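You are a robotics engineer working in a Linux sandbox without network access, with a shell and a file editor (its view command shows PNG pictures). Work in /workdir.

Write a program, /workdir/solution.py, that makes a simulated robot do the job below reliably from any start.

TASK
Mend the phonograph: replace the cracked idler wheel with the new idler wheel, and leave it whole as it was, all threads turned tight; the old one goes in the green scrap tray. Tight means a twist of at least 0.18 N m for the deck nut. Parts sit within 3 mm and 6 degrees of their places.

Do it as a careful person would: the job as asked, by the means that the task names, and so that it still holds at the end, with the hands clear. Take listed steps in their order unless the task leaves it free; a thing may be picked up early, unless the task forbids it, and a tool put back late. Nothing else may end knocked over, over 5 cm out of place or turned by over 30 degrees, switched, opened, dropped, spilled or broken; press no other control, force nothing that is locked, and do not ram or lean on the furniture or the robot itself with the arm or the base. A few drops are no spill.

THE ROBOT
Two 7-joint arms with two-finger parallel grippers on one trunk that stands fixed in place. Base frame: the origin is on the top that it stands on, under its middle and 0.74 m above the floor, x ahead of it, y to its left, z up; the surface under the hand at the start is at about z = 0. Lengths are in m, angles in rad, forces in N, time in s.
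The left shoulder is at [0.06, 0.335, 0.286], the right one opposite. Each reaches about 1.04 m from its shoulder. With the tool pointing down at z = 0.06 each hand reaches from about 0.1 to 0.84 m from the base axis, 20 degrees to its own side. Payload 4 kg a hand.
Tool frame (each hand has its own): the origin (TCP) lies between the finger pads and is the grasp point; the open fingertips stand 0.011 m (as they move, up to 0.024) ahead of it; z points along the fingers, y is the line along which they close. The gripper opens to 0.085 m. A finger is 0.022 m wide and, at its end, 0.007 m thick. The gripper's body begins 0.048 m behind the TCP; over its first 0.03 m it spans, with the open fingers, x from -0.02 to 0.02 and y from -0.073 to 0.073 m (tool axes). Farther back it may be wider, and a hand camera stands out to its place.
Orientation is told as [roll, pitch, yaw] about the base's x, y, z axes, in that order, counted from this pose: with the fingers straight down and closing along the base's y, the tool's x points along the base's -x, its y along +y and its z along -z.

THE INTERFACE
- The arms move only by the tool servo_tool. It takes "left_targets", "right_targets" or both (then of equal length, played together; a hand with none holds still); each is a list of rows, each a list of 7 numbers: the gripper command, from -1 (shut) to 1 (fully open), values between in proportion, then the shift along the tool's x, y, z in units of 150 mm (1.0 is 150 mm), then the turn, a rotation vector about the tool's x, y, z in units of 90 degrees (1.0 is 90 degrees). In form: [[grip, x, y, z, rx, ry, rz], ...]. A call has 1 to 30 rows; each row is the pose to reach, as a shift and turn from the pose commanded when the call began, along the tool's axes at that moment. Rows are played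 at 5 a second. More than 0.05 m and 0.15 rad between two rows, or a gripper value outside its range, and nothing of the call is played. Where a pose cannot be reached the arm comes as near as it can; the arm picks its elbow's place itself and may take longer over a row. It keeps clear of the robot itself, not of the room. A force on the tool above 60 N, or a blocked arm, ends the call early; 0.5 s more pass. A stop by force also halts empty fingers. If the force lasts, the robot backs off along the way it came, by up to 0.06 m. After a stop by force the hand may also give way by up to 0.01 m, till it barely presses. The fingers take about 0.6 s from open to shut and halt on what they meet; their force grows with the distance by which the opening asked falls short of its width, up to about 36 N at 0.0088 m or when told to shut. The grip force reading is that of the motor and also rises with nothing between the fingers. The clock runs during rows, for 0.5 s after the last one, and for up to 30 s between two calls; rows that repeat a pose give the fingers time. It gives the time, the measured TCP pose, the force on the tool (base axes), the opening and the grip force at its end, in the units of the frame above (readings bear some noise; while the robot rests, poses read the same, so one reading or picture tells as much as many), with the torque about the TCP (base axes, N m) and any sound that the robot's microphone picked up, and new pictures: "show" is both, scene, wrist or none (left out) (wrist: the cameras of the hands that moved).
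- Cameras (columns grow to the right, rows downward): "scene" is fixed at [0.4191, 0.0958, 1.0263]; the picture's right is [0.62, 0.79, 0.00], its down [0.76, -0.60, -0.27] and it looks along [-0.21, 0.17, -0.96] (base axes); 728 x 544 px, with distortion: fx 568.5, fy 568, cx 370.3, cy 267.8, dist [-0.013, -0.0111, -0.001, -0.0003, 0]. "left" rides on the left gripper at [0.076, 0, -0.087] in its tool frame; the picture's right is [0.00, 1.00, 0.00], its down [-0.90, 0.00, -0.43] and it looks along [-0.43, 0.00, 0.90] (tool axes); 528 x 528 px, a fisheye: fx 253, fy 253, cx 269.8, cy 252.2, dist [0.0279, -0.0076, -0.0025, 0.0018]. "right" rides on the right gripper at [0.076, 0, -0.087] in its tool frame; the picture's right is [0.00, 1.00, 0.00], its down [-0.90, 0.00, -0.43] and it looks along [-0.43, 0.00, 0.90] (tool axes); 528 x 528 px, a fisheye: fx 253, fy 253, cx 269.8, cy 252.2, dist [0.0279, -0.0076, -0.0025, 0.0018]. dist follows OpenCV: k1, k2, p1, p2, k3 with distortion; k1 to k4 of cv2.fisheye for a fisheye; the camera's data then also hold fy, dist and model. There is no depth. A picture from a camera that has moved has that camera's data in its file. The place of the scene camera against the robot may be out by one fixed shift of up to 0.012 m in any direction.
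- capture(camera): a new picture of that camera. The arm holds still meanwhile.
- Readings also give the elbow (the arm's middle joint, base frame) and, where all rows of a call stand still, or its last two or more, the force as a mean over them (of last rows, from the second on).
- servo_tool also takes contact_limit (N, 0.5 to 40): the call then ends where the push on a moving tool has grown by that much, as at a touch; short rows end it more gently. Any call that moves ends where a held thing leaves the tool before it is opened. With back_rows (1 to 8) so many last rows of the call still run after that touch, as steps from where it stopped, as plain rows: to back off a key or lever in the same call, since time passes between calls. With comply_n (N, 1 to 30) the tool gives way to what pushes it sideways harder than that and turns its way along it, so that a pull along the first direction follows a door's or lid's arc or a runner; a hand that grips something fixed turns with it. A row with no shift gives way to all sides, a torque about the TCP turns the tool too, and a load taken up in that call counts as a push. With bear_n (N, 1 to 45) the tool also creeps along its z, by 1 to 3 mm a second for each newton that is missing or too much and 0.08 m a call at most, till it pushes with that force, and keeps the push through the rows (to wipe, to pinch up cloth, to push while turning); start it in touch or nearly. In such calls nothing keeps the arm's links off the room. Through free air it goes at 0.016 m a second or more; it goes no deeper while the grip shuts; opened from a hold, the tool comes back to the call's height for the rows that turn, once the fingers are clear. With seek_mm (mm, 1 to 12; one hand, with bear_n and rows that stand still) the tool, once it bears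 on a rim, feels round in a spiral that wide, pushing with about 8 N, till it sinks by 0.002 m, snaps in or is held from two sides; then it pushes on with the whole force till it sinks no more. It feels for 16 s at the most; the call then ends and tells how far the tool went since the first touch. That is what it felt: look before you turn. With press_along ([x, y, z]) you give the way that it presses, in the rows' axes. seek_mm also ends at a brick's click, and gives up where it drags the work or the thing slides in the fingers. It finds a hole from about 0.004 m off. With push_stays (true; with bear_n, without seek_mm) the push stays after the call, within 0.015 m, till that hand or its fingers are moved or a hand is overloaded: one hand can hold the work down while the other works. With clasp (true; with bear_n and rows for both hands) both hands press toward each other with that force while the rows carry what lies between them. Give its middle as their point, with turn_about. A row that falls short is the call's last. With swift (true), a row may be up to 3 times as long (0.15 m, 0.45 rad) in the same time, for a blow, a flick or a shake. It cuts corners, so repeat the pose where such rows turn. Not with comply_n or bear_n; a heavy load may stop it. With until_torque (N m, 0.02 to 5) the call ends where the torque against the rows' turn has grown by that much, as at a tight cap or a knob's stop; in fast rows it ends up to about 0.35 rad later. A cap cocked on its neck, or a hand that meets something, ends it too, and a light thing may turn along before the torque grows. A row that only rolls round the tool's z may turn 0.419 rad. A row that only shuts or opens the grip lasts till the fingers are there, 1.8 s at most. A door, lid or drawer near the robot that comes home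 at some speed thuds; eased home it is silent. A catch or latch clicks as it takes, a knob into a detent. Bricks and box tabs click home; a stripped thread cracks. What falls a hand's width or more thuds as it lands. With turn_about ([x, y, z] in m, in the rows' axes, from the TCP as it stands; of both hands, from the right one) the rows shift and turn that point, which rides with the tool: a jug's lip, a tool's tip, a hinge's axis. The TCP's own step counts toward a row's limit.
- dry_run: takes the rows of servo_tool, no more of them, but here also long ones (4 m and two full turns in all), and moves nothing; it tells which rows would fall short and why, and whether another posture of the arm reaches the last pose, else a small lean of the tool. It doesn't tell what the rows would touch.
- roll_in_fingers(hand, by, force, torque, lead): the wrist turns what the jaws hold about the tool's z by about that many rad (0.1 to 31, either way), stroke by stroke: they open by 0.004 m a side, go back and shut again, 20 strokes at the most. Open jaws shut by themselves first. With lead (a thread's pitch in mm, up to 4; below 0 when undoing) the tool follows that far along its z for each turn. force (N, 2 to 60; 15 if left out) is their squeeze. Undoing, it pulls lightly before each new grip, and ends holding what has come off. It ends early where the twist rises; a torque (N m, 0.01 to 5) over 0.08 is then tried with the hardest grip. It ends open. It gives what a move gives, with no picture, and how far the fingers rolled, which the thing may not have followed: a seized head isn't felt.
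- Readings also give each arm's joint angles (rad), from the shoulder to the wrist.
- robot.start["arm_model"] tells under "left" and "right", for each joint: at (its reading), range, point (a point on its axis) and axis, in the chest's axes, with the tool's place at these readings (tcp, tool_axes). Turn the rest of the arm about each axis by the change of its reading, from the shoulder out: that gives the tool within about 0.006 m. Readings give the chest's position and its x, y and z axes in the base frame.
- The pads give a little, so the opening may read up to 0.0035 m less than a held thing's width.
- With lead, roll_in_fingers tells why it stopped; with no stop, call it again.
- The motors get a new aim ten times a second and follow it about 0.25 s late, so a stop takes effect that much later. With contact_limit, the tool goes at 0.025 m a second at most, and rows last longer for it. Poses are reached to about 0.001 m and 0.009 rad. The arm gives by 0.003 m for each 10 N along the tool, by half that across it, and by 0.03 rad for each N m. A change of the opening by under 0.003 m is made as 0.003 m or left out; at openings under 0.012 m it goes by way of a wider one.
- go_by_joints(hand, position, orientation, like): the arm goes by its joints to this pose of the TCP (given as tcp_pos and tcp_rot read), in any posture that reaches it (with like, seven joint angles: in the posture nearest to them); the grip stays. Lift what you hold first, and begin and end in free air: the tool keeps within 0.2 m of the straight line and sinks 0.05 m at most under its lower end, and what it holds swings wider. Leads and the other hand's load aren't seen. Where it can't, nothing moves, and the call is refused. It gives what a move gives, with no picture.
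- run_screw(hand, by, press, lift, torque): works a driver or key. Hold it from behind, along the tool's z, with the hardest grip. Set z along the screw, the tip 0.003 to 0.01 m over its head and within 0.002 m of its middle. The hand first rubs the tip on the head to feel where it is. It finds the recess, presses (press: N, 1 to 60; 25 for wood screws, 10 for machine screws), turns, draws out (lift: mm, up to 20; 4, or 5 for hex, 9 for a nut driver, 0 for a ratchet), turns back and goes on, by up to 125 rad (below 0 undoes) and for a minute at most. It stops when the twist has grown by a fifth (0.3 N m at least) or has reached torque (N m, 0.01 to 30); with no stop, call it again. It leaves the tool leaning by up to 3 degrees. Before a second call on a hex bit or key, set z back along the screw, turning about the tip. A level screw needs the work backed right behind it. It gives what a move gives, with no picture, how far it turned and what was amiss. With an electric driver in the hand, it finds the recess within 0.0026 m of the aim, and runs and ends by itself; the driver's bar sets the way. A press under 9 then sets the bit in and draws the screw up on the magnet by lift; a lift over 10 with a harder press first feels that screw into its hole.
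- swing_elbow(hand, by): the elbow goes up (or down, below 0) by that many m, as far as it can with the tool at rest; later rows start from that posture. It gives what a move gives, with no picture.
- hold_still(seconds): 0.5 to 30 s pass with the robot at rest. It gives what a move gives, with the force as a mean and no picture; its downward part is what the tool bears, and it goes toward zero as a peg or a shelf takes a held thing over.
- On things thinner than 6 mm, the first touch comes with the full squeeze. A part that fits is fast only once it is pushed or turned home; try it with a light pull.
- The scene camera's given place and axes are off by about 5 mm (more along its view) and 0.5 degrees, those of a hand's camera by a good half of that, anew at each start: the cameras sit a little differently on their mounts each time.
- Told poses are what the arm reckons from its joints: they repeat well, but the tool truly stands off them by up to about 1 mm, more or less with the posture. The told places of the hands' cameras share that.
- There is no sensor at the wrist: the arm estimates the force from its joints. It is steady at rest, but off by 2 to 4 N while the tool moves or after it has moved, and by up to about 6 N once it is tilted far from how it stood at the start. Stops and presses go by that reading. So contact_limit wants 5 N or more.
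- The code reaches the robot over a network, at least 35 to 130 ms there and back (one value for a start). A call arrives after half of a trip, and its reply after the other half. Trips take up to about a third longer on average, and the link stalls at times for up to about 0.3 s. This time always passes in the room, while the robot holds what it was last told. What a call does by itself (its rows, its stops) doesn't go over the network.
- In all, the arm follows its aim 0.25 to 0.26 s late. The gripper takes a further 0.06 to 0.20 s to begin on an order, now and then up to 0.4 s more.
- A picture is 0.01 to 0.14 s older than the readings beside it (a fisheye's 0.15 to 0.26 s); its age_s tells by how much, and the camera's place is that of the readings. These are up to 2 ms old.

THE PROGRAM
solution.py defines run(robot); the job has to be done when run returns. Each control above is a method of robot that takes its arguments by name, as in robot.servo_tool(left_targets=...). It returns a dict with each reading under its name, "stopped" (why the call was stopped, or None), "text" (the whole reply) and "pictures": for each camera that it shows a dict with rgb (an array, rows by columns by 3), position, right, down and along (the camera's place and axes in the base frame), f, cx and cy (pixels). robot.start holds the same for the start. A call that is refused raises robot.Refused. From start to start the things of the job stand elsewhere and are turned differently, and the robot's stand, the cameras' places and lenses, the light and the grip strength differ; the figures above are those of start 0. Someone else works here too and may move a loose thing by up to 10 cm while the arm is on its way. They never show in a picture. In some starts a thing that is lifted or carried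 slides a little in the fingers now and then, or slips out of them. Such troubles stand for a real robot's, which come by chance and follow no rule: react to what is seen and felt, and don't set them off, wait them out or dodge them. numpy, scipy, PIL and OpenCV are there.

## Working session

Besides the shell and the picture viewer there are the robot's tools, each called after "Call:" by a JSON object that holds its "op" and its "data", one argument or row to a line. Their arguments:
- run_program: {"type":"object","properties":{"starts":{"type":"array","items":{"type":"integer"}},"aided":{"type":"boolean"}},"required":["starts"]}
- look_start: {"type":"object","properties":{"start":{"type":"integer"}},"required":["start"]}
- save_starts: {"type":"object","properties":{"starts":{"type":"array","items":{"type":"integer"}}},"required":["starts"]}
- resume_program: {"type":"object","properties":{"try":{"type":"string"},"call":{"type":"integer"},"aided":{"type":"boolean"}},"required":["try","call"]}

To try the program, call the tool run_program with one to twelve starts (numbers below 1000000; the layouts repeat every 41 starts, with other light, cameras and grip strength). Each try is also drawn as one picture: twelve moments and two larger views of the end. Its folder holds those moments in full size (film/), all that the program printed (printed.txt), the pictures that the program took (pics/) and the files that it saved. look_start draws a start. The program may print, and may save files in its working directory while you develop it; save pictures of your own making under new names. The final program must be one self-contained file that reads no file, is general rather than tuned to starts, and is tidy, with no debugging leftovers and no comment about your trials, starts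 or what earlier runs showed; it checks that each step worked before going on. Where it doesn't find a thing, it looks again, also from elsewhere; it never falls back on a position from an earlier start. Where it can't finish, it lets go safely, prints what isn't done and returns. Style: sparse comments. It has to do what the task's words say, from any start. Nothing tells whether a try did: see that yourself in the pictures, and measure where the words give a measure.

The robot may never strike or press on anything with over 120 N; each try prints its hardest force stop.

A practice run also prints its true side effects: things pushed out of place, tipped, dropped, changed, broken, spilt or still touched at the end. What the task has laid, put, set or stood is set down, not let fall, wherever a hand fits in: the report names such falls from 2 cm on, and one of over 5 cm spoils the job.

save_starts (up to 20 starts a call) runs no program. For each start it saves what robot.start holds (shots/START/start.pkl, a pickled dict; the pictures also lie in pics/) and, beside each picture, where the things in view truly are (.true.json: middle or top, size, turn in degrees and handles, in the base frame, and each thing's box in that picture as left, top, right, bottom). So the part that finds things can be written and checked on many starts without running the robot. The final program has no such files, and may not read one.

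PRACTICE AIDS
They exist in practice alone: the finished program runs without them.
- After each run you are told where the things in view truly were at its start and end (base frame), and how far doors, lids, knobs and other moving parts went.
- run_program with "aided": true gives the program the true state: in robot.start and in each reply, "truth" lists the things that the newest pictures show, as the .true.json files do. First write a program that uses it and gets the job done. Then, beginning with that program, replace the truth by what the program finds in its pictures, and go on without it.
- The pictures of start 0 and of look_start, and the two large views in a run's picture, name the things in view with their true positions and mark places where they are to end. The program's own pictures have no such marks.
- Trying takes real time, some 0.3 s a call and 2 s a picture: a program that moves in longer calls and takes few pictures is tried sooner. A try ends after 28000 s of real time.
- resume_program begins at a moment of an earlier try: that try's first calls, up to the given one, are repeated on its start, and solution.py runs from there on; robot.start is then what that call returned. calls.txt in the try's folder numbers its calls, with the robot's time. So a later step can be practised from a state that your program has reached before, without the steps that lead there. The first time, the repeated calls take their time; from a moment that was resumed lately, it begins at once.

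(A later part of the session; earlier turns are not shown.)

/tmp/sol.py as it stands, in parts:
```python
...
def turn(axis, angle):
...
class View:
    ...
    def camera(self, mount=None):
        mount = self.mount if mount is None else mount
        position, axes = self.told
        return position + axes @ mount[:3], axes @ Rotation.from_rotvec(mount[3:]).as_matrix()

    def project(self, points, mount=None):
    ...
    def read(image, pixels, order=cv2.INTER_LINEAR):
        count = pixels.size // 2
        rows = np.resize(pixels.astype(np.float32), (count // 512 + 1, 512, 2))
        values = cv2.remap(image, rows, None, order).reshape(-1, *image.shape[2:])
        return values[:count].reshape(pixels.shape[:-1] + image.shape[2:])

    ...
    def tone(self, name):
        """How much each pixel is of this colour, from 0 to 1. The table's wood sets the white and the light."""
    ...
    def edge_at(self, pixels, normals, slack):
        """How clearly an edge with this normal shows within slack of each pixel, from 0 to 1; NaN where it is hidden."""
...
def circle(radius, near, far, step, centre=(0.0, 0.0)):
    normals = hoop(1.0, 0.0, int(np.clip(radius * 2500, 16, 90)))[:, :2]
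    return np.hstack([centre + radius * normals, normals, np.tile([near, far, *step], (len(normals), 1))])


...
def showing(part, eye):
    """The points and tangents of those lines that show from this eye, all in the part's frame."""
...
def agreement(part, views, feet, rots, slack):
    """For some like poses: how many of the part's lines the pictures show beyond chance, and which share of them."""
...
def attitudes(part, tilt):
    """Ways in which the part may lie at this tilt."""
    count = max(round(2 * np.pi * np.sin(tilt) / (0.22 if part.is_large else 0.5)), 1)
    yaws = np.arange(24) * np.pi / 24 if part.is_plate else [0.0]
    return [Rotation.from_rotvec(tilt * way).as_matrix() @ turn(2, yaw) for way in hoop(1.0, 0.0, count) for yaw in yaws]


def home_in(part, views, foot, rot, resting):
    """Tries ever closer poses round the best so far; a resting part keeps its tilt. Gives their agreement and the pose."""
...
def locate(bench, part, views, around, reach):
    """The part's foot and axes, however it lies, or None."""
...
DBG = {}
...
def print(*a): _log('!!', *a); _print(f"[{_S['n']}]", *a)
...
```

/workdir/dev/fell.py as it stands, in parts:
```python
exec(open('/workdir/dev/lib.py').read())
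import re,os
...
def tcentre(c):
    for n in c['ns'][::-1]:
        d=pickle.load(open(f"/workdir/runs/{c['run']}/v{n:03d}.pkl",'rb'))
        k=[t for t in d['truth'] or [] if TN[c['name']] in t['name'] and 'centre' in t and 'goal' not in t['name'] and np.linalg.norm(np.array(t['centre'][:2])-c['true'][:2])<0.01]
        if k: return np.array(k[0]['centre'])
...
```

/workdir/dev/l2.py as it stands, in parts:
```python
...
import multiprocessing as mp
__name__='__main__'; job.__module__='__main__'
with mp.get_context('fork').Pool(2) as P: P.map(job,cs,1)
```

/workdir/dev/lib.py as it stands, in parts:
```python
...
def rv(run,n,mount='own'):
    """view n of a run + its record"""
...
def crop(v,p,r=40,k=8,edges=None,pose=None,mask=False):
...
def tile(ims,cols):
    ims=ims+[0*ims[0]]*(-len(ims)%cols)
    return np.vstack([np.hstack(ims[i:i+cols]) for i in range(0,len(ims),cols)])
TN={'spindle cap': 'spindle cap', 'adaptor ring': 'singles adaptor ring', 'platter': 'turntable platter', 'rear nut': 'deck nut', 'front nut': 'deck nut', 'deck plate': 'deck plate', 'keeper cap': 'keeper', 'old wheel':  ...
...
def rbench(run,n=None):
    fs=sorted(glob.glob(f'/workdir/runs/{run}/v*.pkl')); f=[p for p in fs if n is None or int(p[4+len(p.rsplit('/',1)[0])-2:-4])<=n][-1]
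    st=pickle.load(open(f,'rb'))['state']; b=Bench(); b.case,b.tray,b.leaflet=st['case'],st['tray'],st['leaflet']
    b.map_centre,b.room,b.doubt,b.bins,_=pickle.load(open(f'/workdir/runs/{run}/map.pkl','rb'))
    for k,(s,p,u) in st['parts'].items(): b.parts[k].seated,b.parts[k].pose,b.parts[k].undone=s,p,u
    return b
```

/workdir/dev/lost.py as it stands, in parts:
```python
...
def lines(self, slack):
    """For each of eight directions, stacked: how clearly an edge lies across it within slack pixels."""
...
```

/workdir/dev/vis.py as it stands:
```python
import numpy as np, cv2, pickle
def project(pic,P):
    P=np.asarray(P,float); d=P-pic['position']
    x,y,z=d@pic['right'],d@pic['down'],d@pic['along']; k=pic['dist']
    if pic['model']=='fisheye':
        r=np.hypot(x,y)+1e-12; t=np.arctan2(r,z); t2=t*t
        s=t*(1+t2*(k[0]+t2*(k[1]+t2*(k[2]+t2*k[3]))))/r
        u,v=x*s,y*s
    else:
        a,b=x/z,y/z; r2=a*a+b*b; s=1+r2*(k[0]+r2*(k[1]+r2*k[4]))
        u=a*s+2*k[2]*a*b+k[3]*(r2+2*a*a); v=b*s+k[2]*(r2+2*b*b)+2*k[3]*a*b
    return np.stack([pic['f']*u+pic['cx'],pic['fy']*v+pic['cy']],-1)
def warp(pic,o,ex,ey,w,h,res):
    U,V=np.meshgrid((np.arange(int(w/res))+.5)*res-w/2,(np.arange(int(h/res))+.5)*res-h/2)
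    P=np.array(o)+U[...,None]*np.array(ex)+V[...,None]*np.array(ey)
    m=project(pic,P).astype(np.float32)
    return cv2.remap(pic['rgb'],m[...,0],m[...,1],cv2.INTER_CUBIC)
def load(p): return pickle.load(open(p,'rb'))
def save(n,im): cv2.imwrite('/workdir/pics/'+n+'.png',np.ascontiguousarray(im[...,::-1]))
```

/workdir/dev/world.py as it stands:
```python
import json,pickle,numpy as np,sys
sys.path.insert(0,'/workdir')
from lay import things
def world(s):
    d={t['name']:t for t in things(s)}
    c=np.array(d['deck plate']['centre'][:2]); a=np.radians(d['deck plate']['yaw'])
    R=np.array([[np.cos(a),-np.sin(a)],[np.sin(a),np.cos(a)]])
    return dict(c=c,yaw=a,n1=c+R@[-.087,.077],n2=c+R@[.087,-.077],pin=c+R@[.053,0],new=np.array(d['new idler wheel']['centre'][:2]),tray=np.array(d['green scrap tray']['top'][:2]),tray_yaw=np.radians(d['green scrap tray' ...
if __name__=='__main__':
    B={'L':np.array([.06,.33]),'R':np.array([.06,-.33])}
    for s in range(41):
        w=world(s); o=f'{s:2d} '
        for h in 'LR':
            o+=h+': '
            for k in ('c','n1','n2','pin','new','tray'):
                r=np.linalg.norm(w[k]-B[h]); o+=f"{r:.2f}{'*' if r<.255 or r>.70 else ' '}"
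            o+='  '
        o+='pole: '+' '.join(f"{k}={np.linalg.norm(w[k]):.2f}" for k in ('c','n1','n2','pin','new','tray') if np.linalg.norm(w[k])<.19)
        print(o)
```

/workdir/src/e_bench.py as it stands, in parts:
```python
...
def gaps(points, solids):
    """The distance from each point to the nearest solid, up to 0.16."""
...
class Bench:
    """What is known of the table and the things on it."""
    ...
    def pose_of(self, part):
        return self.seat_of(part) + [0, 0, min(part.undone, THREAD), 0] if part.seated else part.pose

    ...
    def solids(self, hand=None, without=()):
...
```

```bash
cd /workdir; cat > dev/locs.py <<'EOF'
exec(open('/workdir/dev/lib.py').read())
import re,os
def locs(*pats):
    out=[]
    for f in sorted(sum((glob.glob(f'/workdir/runs/{p}/log.txt') for p in pats),[])):
        for l in open(f):
            if l.startswith('## LOC'):
                c=eval(l[7:l.index(' =>')]); c['run']=f.split('/')[-2]; c['res']=l[l.index(' =>')+4:].strip(); c['centre']=None
                for n in c['ns']:
                    d=pickle.load(open(f"/workdir/runs/{c['run']}/v{n:03d}.pkl",'rb')); st=d['state']; b=Bench(); b.case=st['case']
                    others=[]
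                    for k,(s,p,u) in st['parts'].items():
                        b.parts[k].seated,b.parts[k].pose,b.parts[k].undone=s,p,u
                        if k!=c['name'] and TN[k]==TN[c['name']] and b.pose_of(b.parts[k]) is not None: others.append(b.pose_of(b.parts[k]))
                    for t in d['truth'] or []:
                        if TN[c['name']] in t['name'] and 'centre' in t and 'goal' not in t['name'] and all(np.linalg.norm(np.array(t['centre'][:2])-o[:2])>0.01 for o in others):
                            c['centre'],c['tilt']=np.array(t['centre']),t['tilt']
                out.append(c)
    return out
def draw(v,part,g,p):
    big=part.is_large; r,k=(150,1) if big else (37,4)
    im=crop(v,p,r,k); c=np.round(v.project(p)).astype(int)
    if g is not None:
        pts,_=showing(part,(v.camera()[0]-g[2])@g[3])
        for q in v.project(g[2]+pts@g[3].T): cv2.circle(im,tuple(np.round((q-c+r+0.5)*k).astype(int).tolist()),1,(0,0,255),-1)
    return cv2.resize(im,(296,296))
def job(a):
    i,c=a
    b=rbench(c['run'],c['ns'][0]); part=b.parts[c['name']]; part.seated,part.pose=False,None
    vs=[rv(c['run'],n) for n in c['ns']]; p=c['centre']; t=time.time()
    r=locate(b,part,vs,np.array(c['around']),c['reach']); gs=DBG['guesses']
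    inside=p is not None and abs(p[:2]-c['around'][:2]).max()<c['reach']
    if p is None: p=np.array([9,9,9.]); c['tilt']=-1
    s=f"{i} {c['run'][1:3]}_{c['run'][9:]} {c['name']:12s} R{c['reach']} tilt {c['tilt']:3d} sus {[k for k,q in enumerate(DBG['sus']) if np.linalg.norm(q-p)<0.02]} t {time.time()-t:.0f}"
    if not gs: s+=' NONE' if inside else ' none'
    for k,g in enumerate(gs[:3]):
        mid=g[2]+part.height/2*g[3][:,2]; tl=np.degrees(np.arccos(np.clip(g[3][2,2],-1,1)))
        if k==0: s+=(' NONE' if inside else ' none') if r is None else ' ok  ' if np.linalg.norm(mid-p)<0.005 and min(abs(tl-c['tilt']),abs(180-tl-c['tilt'])+99*('ring' not in part.name))<(3 if part.is_large else 12) else ' near' if np.linalg.norm(mid-p)<0.02 else ' BAD '
        s+=f" | {g[0]:.1f} {g[1]:.2f} t{tl:.0f} e{((mid-p)*1e3).round(0).astype(int).tolist() if np.linalg.norm(mid-p)<0.03 else 'far'}"
    print(s,flush=True)
    ims=[draw(v,part,gs[0] if gs else None,p if p[0]<5 else gs[0][2] if gs else np.array(c['around'][:3])) for v in vs]
    return ims+[0*ims[0]]*(4-len(ims))
if __name__=='__main__':
    cs=list(enumerate(locs(*sys.argv[1].split(','))))
    if len(sys.argv)>2: cs=[cs[int(k)] for k in sys.argv[2:]]
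    cv2.setNumThreads(1)
    import multiprocessing as mp
    with mp.get_context('fork').Pool(2) as P: ims=sum(P.map(job,cs,1),[])
    save('locs',tile(ims[:24],4))
EOF
OMP_NUM_THREADS=1 python dev/locs.py '028_*' | sort -n
```

```text
0 28_112 adaptor ring R0.2 tilt  -1 sus [] t 2 BAD  | 12.4 0.60 t0 efar | 8.0 0.57 t8 efar | 2.8 0.46 t18 efar
1 28_112 adaptor ring R0.04 tilt  -1 sus [] t 1 BAD  | 13.1 0.62 t0 efar | 11.0 0.63 t3 efar | 5.5 0.49 t6 efar
2 28_112 platter      R0.2 tilt  23 sus [0] t 4 ok   | 15.6 0.56 t23 e[2, 1, 0] | 15.4 0.56 t23 e[2, 1, 0] | 11.6 0.51 t22 e[2, 1, -2]
3 28_112 platter      R0.04 tilt  23 sus [0, 1, 3, 5, 8] t 2 ok   | 16.9 0.59 t22 e[2, 1, 0] | 16.8 0.59 t22 e[2, 1, 0] | 16.7 0.59 t22 e[2, 1, -1]
4 28_112 platter      R0.2 tilt   0 sus [0] t 3 ok   | 26.8 0.65 t0 e[1, 2, 0] | 22.5 0.66 t0 e[1, 2, 0] | 22.2 0.66 t1 e[1, 2, 0]
5 28_112 platter      R0.04 tilt   0 sus [0, 1, 3, 5, 8] t 2 ok   | 26.3 0.63 t0 e[1, 2, 0] | 26.3 0.63 t0 e[1, 2, 0] | 26.2 0.63 t0 e[1, 2, 0]
6 28_112 deck plate   R0.2 tilt   3 sus [0, 1] t 6 NONE | 3.9 0.46 t4 e[2, 0, 1] | 3.6 0.45 t4 e[1, 0, 2] | 2.1 0.41 t4 e[2, -1, 1]
7 28_112 deck plate   R0.04 tilt   3 sus [0] t 3 ok   | 5.6 0.49 t3 e[2, -1, 2] | 3.1 0.41 t0 e[3, 0, 0] | -0.8 0.33 t9 e[2, 0, -1]
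8 28_112 deck plate   R0.2 tilt   0 sus [0] t 4 ok   | 15.0 0.63 t1 e[2, 2, 3] | 14.6 0.62 t0 e[2, 2, 3] | -0.0 0.28 t13 efar
9 28_112 deck plate   R0.04 tilt   0 sus [0, 1] t 3 ok   | 18.8 0.61 t1 e[1, 1, 2] | 16.8 0.64 t1 e[1, 1, 3] | 15.5 0.62 t0 e[2, 1, 3]
10 28_113 front nut    R0.2 tilt   0 sus [0] t 2 ok   | 13.6 0.63 t0 e[0, 1, -1] | 10.9 0.63 t2 e[-1, 1, -1] | 7.8 0.54 t13 e[-1, 2, -1]
11 28_113 front nut    R0.04 tilt   0 sus [0, 1, 4, 7] t 2 ok   | 13.1 0.62 t0 e[0, 0, 0] | 13.0 0.62 t0 e[0, 0, 0] | 9.7 0.60 t4 e[-1, 1, 0]
12 28_114 rear nut     R0.2 tilt  90 sus [1, 8] t 2 NONE | 0.0 0.38 t0 efar | 0.0 0.18 t0 efar | -0.0 0.21 t90 efar
13 28_114 rear nut     R0.2 tilt  90 sus [] t 2 none | 0.4 0.37 t62 efar | 0.2 0.36 t0 efar | -0.0 0.27 t0 efar
14 28_114 rear nut     R0.2 tilt  90 sus [] t 2 none | -0.0 0.26 t0 efar | 0.0 0.62 t0 efar | -0.0 0.32 t0 efar
15 28_114 rear nut     R0.2 tilt  90 sus [] t 2 none | 1.1 0.39 t52 efar | 1.0 0.38 t50 efar | 0.0 0.52 t0 efar
16 28_114 rear nut     R0.2 tilt  90 sus [] t 2 none | -0.0 0.29 t0 efar | -0.0 0.19 t0 efar | -0.0 0.30 t90 efar
17 28_114 rear nut     R0.2 tilt  90 sus [0, 7] t 2 none | 0.2 0.36 t56 e[6, 0, -6] | -0.0 0.23 t90 efar | -0.2 0.21 t180 efar
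18 28_114 rear nut     R0.2 tilt  90 sus [0, 3] t 1 none | -0.0 0.21 t0 efar | -0.0 0.31 t11 efar | -0.1 0.15 t180 efar
19 28_115 spindle cap  R0.2 tilt   0 sus [0] t 3 ok   | 13.0 0.70 t0 e[0, 0, -2] | 10.5 0.58 t180 e[0, 0, -5] | 8.2 0.67 t5 e[0, 0, -2]
20 28_115 spindle cap  R0.04 tilt   0 sus [0, 1, 2, 5, 6] t 1 ok   | 14.3 0.71 t0 e[1, 0, -1] | 11.2 0.63 t0 e[0, -1, 0] | 9.8 0.54 t180 e[1, 0, -5]
21 28_115 keeper cap   R0.2 tilt   0 sus [0] t 2 ok   | 7.6 0.53 t0 e[0, 0, 0] | 7.5 0.57 t5 e[0, 0, 0] | 4.1 0.44 t176 e[0, 0, 0]
22 28_115 keeper cap   R0.04 tilt   0 sus [0, 6] t 1 ok   | 10.0 0.58 t0 e[0, 0, 0] | 6.6 0.54 t4 e[-1, 0, 0] | 5.8 0.45 t180 e[0, 0, 0]
23 28_115 rear nut     R0.2 tilt   0 sus [0, 1, 3, 4, 5] t 2 ok   | 15.9 0.67 t0 e[0, -1, -1] | 15.9 0.67 t0 e[0, -1, -1] | 14.0 0.63 t0 e[0, -1, 0]
24 28_115 rear nut     R0.04 tilt   0 sus [0, 1, 2, 3, 5, 7] t 2 ok   | 14.9 0.63 t0 e[0, -1, -1] | 11.2 0.61 t1 e[0, -1, -1] | 10.9 0.56 t0 e[0, 0, 0]
```

```bash
cd /workdir; OMP_NUM_THREADS=1 python dev/locs.py '028_*' 12 17 6 7 9 21 >/dev/null; sed -n 219,232p runs/028_start114/log.txt | cut -c1-260; grep -n "PLAN\|DONE" runs/028_start114/log.txt | head; python - <<'EOF'
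import pickle
d=pickle.load(open('/workdir/runs/028_start114/v169.pkl','rb')); print(d['state']['leaflet'], d['state']['case'], d['pose'][0])
print([ (t['name'],t.get('centre'),t.get('size'),t.get('yaw')) for t in d['truth'] if 'leaf' in t['name']])
print(pickle.load(open('/workdir/runs/028_start114/map.pkl','rb'))[3])
EOF
```

```text
164 365.9 search/look_for/use/go/gets_to/travel/_play_drop l 30 [0.3973, 0.1748, 0.4162] [0.003, -0.004, -2.348] F [-0.6, 1.9, 0.5] Tz -0.04 w 0.0853 gf 0.0 q3,7 0.129 -1.199 
165 368.3 search/look_for/use/go/gets_to/travel/_play_drop l 9 [0.3592, 0.2408, 0.4693] [0.002, -0.003, -1.572] F [-0.9, -0.4, 2.0] Tz -0.02 w 0.0853 gf 0.0 q3,7 0.209 -1.848 
166 371.0 search/look_for/use/fold/jump l 0 [0.4491, 0.3299, 0.7606] [0.854, 0.281, -1.81] F [-0.2, 2.9, 1.0] Tz -0.24 w 0.0853 gf 0.0 q3,7 0.021 -1.203 
167 373.6 search/look_for/use/unfold/jump r 0 [0.3595, -0.2395, 0.4697] [0.0, -0.004, 1.574] F [0.6, -0.4, 2.5] Tz 0.09 w 0.0853 gf 0.0 q3,7 -0.168 -1.859 
168 378.1 search/look_for/views_of/gets_to/travel/_play_drop r 19 [0.4822, -0.2074, 0.1899] [0.003, -0.003, -2.861] F [-1.4, -1.4, 3.1] Tz 0.25 w 0.0853 gf 0.0 q3,7 -0.353 -0.171 
169 378.1 search/look_for/views_of/look
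170 382.4 search/look_for/views_of/gets_to/travel/_play_drop r 17 [0.4677, -0.4701, 0.2007] [0.065, 0.035, 2.777] F [-1.7, 31.5, 22.3] Tz -0.39 w 0.0837 gf 0.0 q3,7 -0.093 -0.164 
171 383.6 search/look_for/views_of/gets_to/travel/_play_drop r 4 [0.4669, -0.4681, 0.1989] [0.031, 0.033, 2.768] F [-1.0, 0.9, 1.3] Tz -0.22 w 0.0848 gf 0.1 q3,7 -0.098 -0.133 stopped in row 3 (right hand): the force on the tool passed its limit at 60 N (the r
172 384.9 search/look_for/views_of/gets_to/travel/_play_drop r 4 [0.4656, -0.4685, 0.1974] [0.026, 0.017, 2.782] F [-3.8, 33.9, 17.6] Tz -0.61 w 0.0824 gf 0.0 q3,7 -0.098 -0.108 
173 388.9 search/look_for/views_of/gets_to/travel/_play_drop r 16 [0.419, -0.2423, 0.1964] [-0.018, -0.056, 1.925] F [-0.4, -1.6, 0.8] Tz -0.06 w 0.0853 gf 0.1 q3,7 -0.143 -1.414 
174 390.3 search/look_for/views_of/gets_to/travel/_play_drop r 4 [0.4218, -0.224, 0.1905] [0.002, -0.005, 1.924] F [-1.0, -0.6, -0.3] Tz -0.06 w 0.0853 gf 0.1 q3,7 -0.138 -1.546 
175 390.3 search/look_for/views_of/look
176 392.8 search/look_for/views_of/gets_to/travel/_play_drop r 9 [0.6217, -0.2071, 0.1898] [-0.002, 0.005, 1.859] F [-0.8, -1.3, 1.4] Tz -0.15 w 0.0853 gf 0.1 q3,7 -0.099 -1.546 
177 392.8 search/look_for/views_of/look
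46:## PLAN deck plate table -> table right lean 0 turn 75 [ 0.24  0.23  0.   -2.2 ]
47:## PLAN platter table -> table right lean 0 turn 68 [ 0.69 -0.06  0.   -4.16]
48:## PLAN spindle cap table -> table right lean 0 turn 82 [ 0.29 -0.12  0.   -3.83]
68:## DONE spindle cap table 116.5
69:## PLAN adaptor ring table -> table right lean 0 turn 75 [ 0.57 -0.13  0.   -4.33]
81:## DONE adaptor ring table 133.3
82:## PLAN platter table -> table right lean 0 turn 68 [ 0.69 -0.06  0.   -4.16]
95:## DONE platter table 152.2
96:## PLAN rear nut table -> table right lean 0 turn 7 [ 0.36 -0.15  0.   -2.73]
[ 0.504      -0.302       0.          3.19395253] [ 0.43911082 -0.01146724  0.          2.43734882] [ 0.4822 -0.2074  0.1899]
[('leaflet', [0.512, -0.3, 0.133], [0.42, 0.193, 0.265], -177.0)]
[(array([ 0.95845377, -0.26157939,  0.07      ]), array([[ 6.123234e-17, -1.000000e+00,  0.000000e+00],
       [ 1.000000e+00,  6.123234e-17,  0.000000e+00],
       [ 0.000000e+00,  0.000000e+00,  1.000000e+00]]), array([0.08499999, 0.08000001, 0.07      ]), 0.03), (array([-0.0965462 , -0.21907938,  0.07      ]), array([[ 6.123234e-17, -1.000000e+00,  0.000000e+00],
       [ 1.000000e+00,  6.123234e-17,  0.000000e+00],
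       [ 0.000000e+00,  0.000000e+00,  1.000000e+00]]), array([0.04750001, 0.065     , 0.07      ]), 0.03)]
```

View /workdir/pics/locs.png

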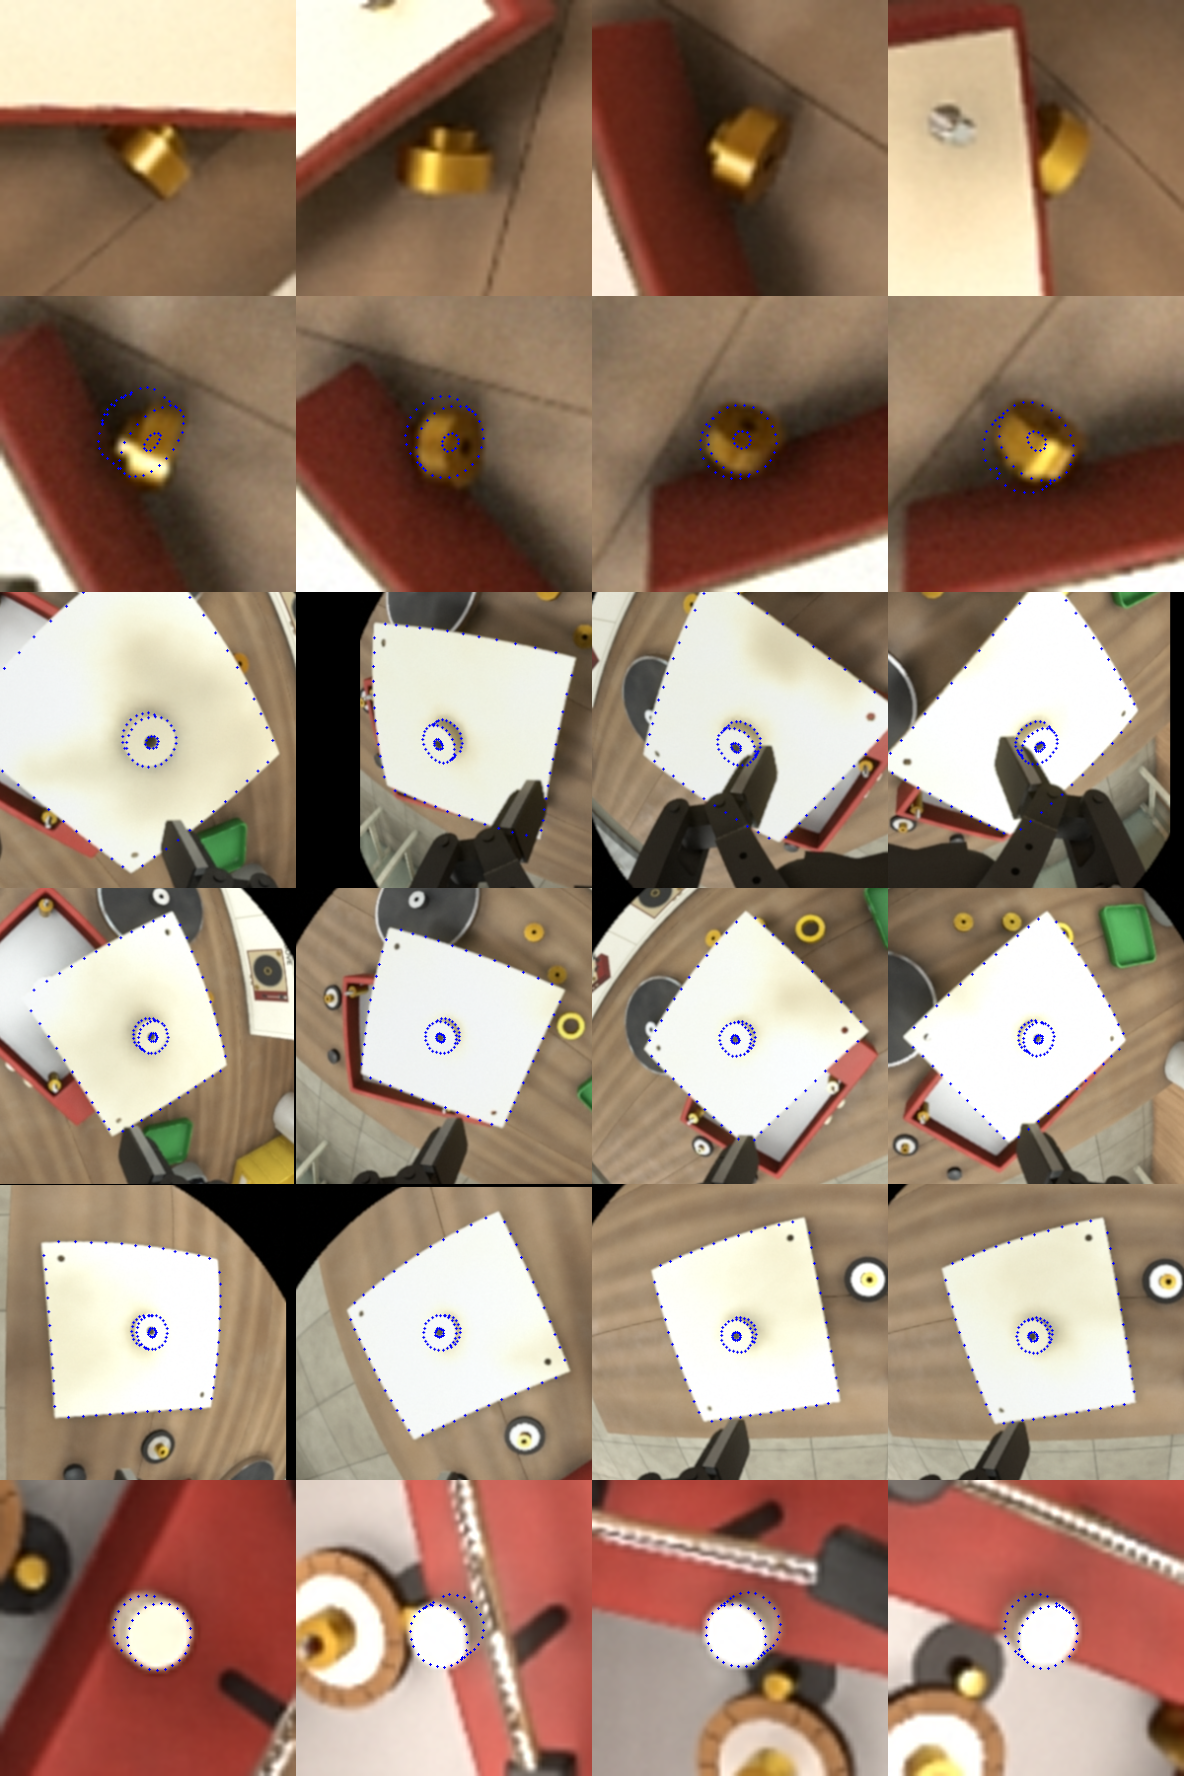

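View /workdir/runs/028_start114/film.png

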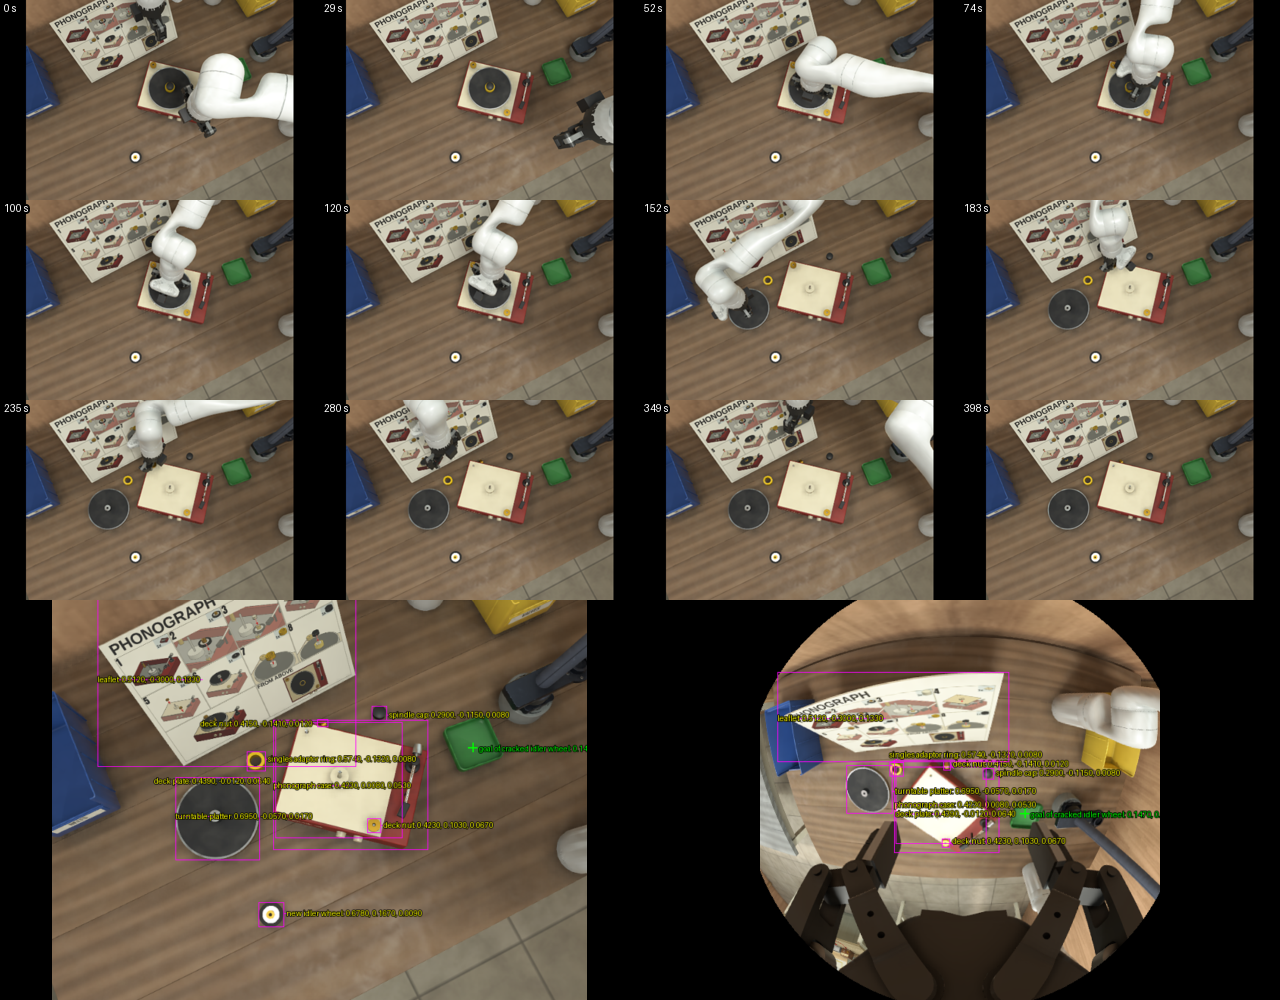

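```bash
cd /workdir; cat > /tmp/t.py <<'EOF'
import sys; __name__='x'
exec(open('/workdir/dev/locs.py').read())
cs=locs('028_start114'); c=cs[0]
b=rbench(c['run'],c['ns'][0]); part=b.parts[c['name']]; part.seated,part.pose=False,None
vs=[rv(c['run'],n) for n in c['ns']]; p=c['centre']; sol=b.solids(without=[part])
print('gap',gaps(p,sol), 'case frame',(p-b.case[:3])@turn(2,b.case[3]))
res=[]
for rot in attitudes(part,np.pi/2):
    g=home_in(part,vs,p-0.0075*rot[:,2],rot,True); res.append(g)
    print(rot[:,2],round(g[0],1),round(g[1],2),(g[2]+0.0075*g[3][:,2]-p)*1e3,g[3][:,2],[round(agreement(part,[v],g[2][None],g[3][None],1)[1][0],2) for v in vs])
g=max(res,key=lambda g:g[0])
ims=[draw(v,part,g,p) for v in vs]
for v in vs:
    v.edge_at(np.zeros((1,2)),np.ones((1,2)),1); L=v.lines[1].reshape(8,528,528).max(0); rgb=v.rgb; v.rgb=np.dstack([L*255]*3); ims.append(draw(v,part,None,p)); v.rgb=rgb
for v in vs:
    L=v.tone('yellow'); rgb=v.rgb; v.rgb=np.dstack([L*255]*3); ims.append(draw(v,part,None,p)); v.rgb=rgb
save('t',tile(ims,4))
EOF
python /tmp/t.py
```

```text
gap 0.014327824229860446 case frame [-0.07  0.11  0.01]
[ 0. -1.  0.] -7.2 0.21 [ 2.11 -0.94  4.66] [ 0.53 -0.85  0.  ] [np.float64(0.22), np.float64(0.22), np.float64(0.26), np.float64(0.11)]
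[ 0.46 -0.89  0.  ] -8.7 0.18 [ 0.48 -0.47  8.87] [ 0.71 -0.7   0.  ] [np.float64(0.2), np.float64(0.23), np.float64(0.17), np.float64(0.09)]
[ 0.82 -0.57 -0.  ] -5.1 0.23 [-2.58  0.42  0.94] [ 1.   -0.07 -0.  ] [np.float64(0.13), np.float64(0.26), np.float64(0.27), np.float64(0.26)]
[ 0.99 -0.12  0.  ] -4.4 0.25 [-4.1  -0.66 -1.34] [1.   0.05 0.  ] [np.float64(0.17), np.float64(0.22), np.float64(0.29), np.float64(0.29)]
[0.94 0.35 0.  ] -4.0 0.26 [-4.62 -0.27 -1.76] [1.   0.08 0.  ] [np.float64(0.22), np.float64(0.22), np.float64(0.28), np.float64(0.3)]
[0.66 0.75 0.  ] -7.0 0.21 [-2.22 -3.57  0.12] [0.81 0.58 0.  ] [np.float64(0.14), np.float64(0.23), np.float64(0.2), np.float64(0.26)]
[0.24 0.97 0.  ] -6.9 0.22 [-1.09 -3.7  -2.53] [0.07 1.   0.  ] [np.float64(0.24), np.float64(0.24), np.float64(0.18), np.float64(0.21)]
[-0.24  0.97  0.  ] -5.9 0.24 [-1.92 -4.33 -3.46] [-0.09  1.    0.  ] [np.float64(0.31), np.float64(0.19), np.float64(0.23), np.float64(0.17)]
[-0.66  0.75  0.  ] -10.4 0.16 [-1.48 -2.65 -1.37] [-0.94  0.34  0.  ] [np.float64(0.19), np.float64(0.11), np.float64(0.29), np.float64(0.12)]
[-0.94  0.35  0.  ] -4.9 0.26 [-1.07  0.24 -1.34] [-0.98 -0.18  0.  ] [np.float64(0.19), np.float64(0.26), np.float64(0.36), np.float64(0.21)]
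[-0.99 -0.12  0.  ] -5.1 0.25 [-1.16 -0.26 -0.75] [-0.98 -0.19  0.  ] [np.float64(0.2), np.float64(0.27), np.float64(0.37), np.float64(0.18)]
[-0.82 -0.57  0.  ] -4.8 0.26 [-0.98  0.2  -1.04] [-0.98 -0.18  0.  ] [np.float64(0.2), np.float64(0.26), np.float64(0.37), np.float64(0.21)]
[-0.46 -0.89  0.  ] -8.5 0.18 [-3.15  1.23 -1.6 ] [-0.5  -0.87  0.  ] [np.float64(0.2), np.float64(0.13), np.float64(0.22), np.float64(0.15)]
```

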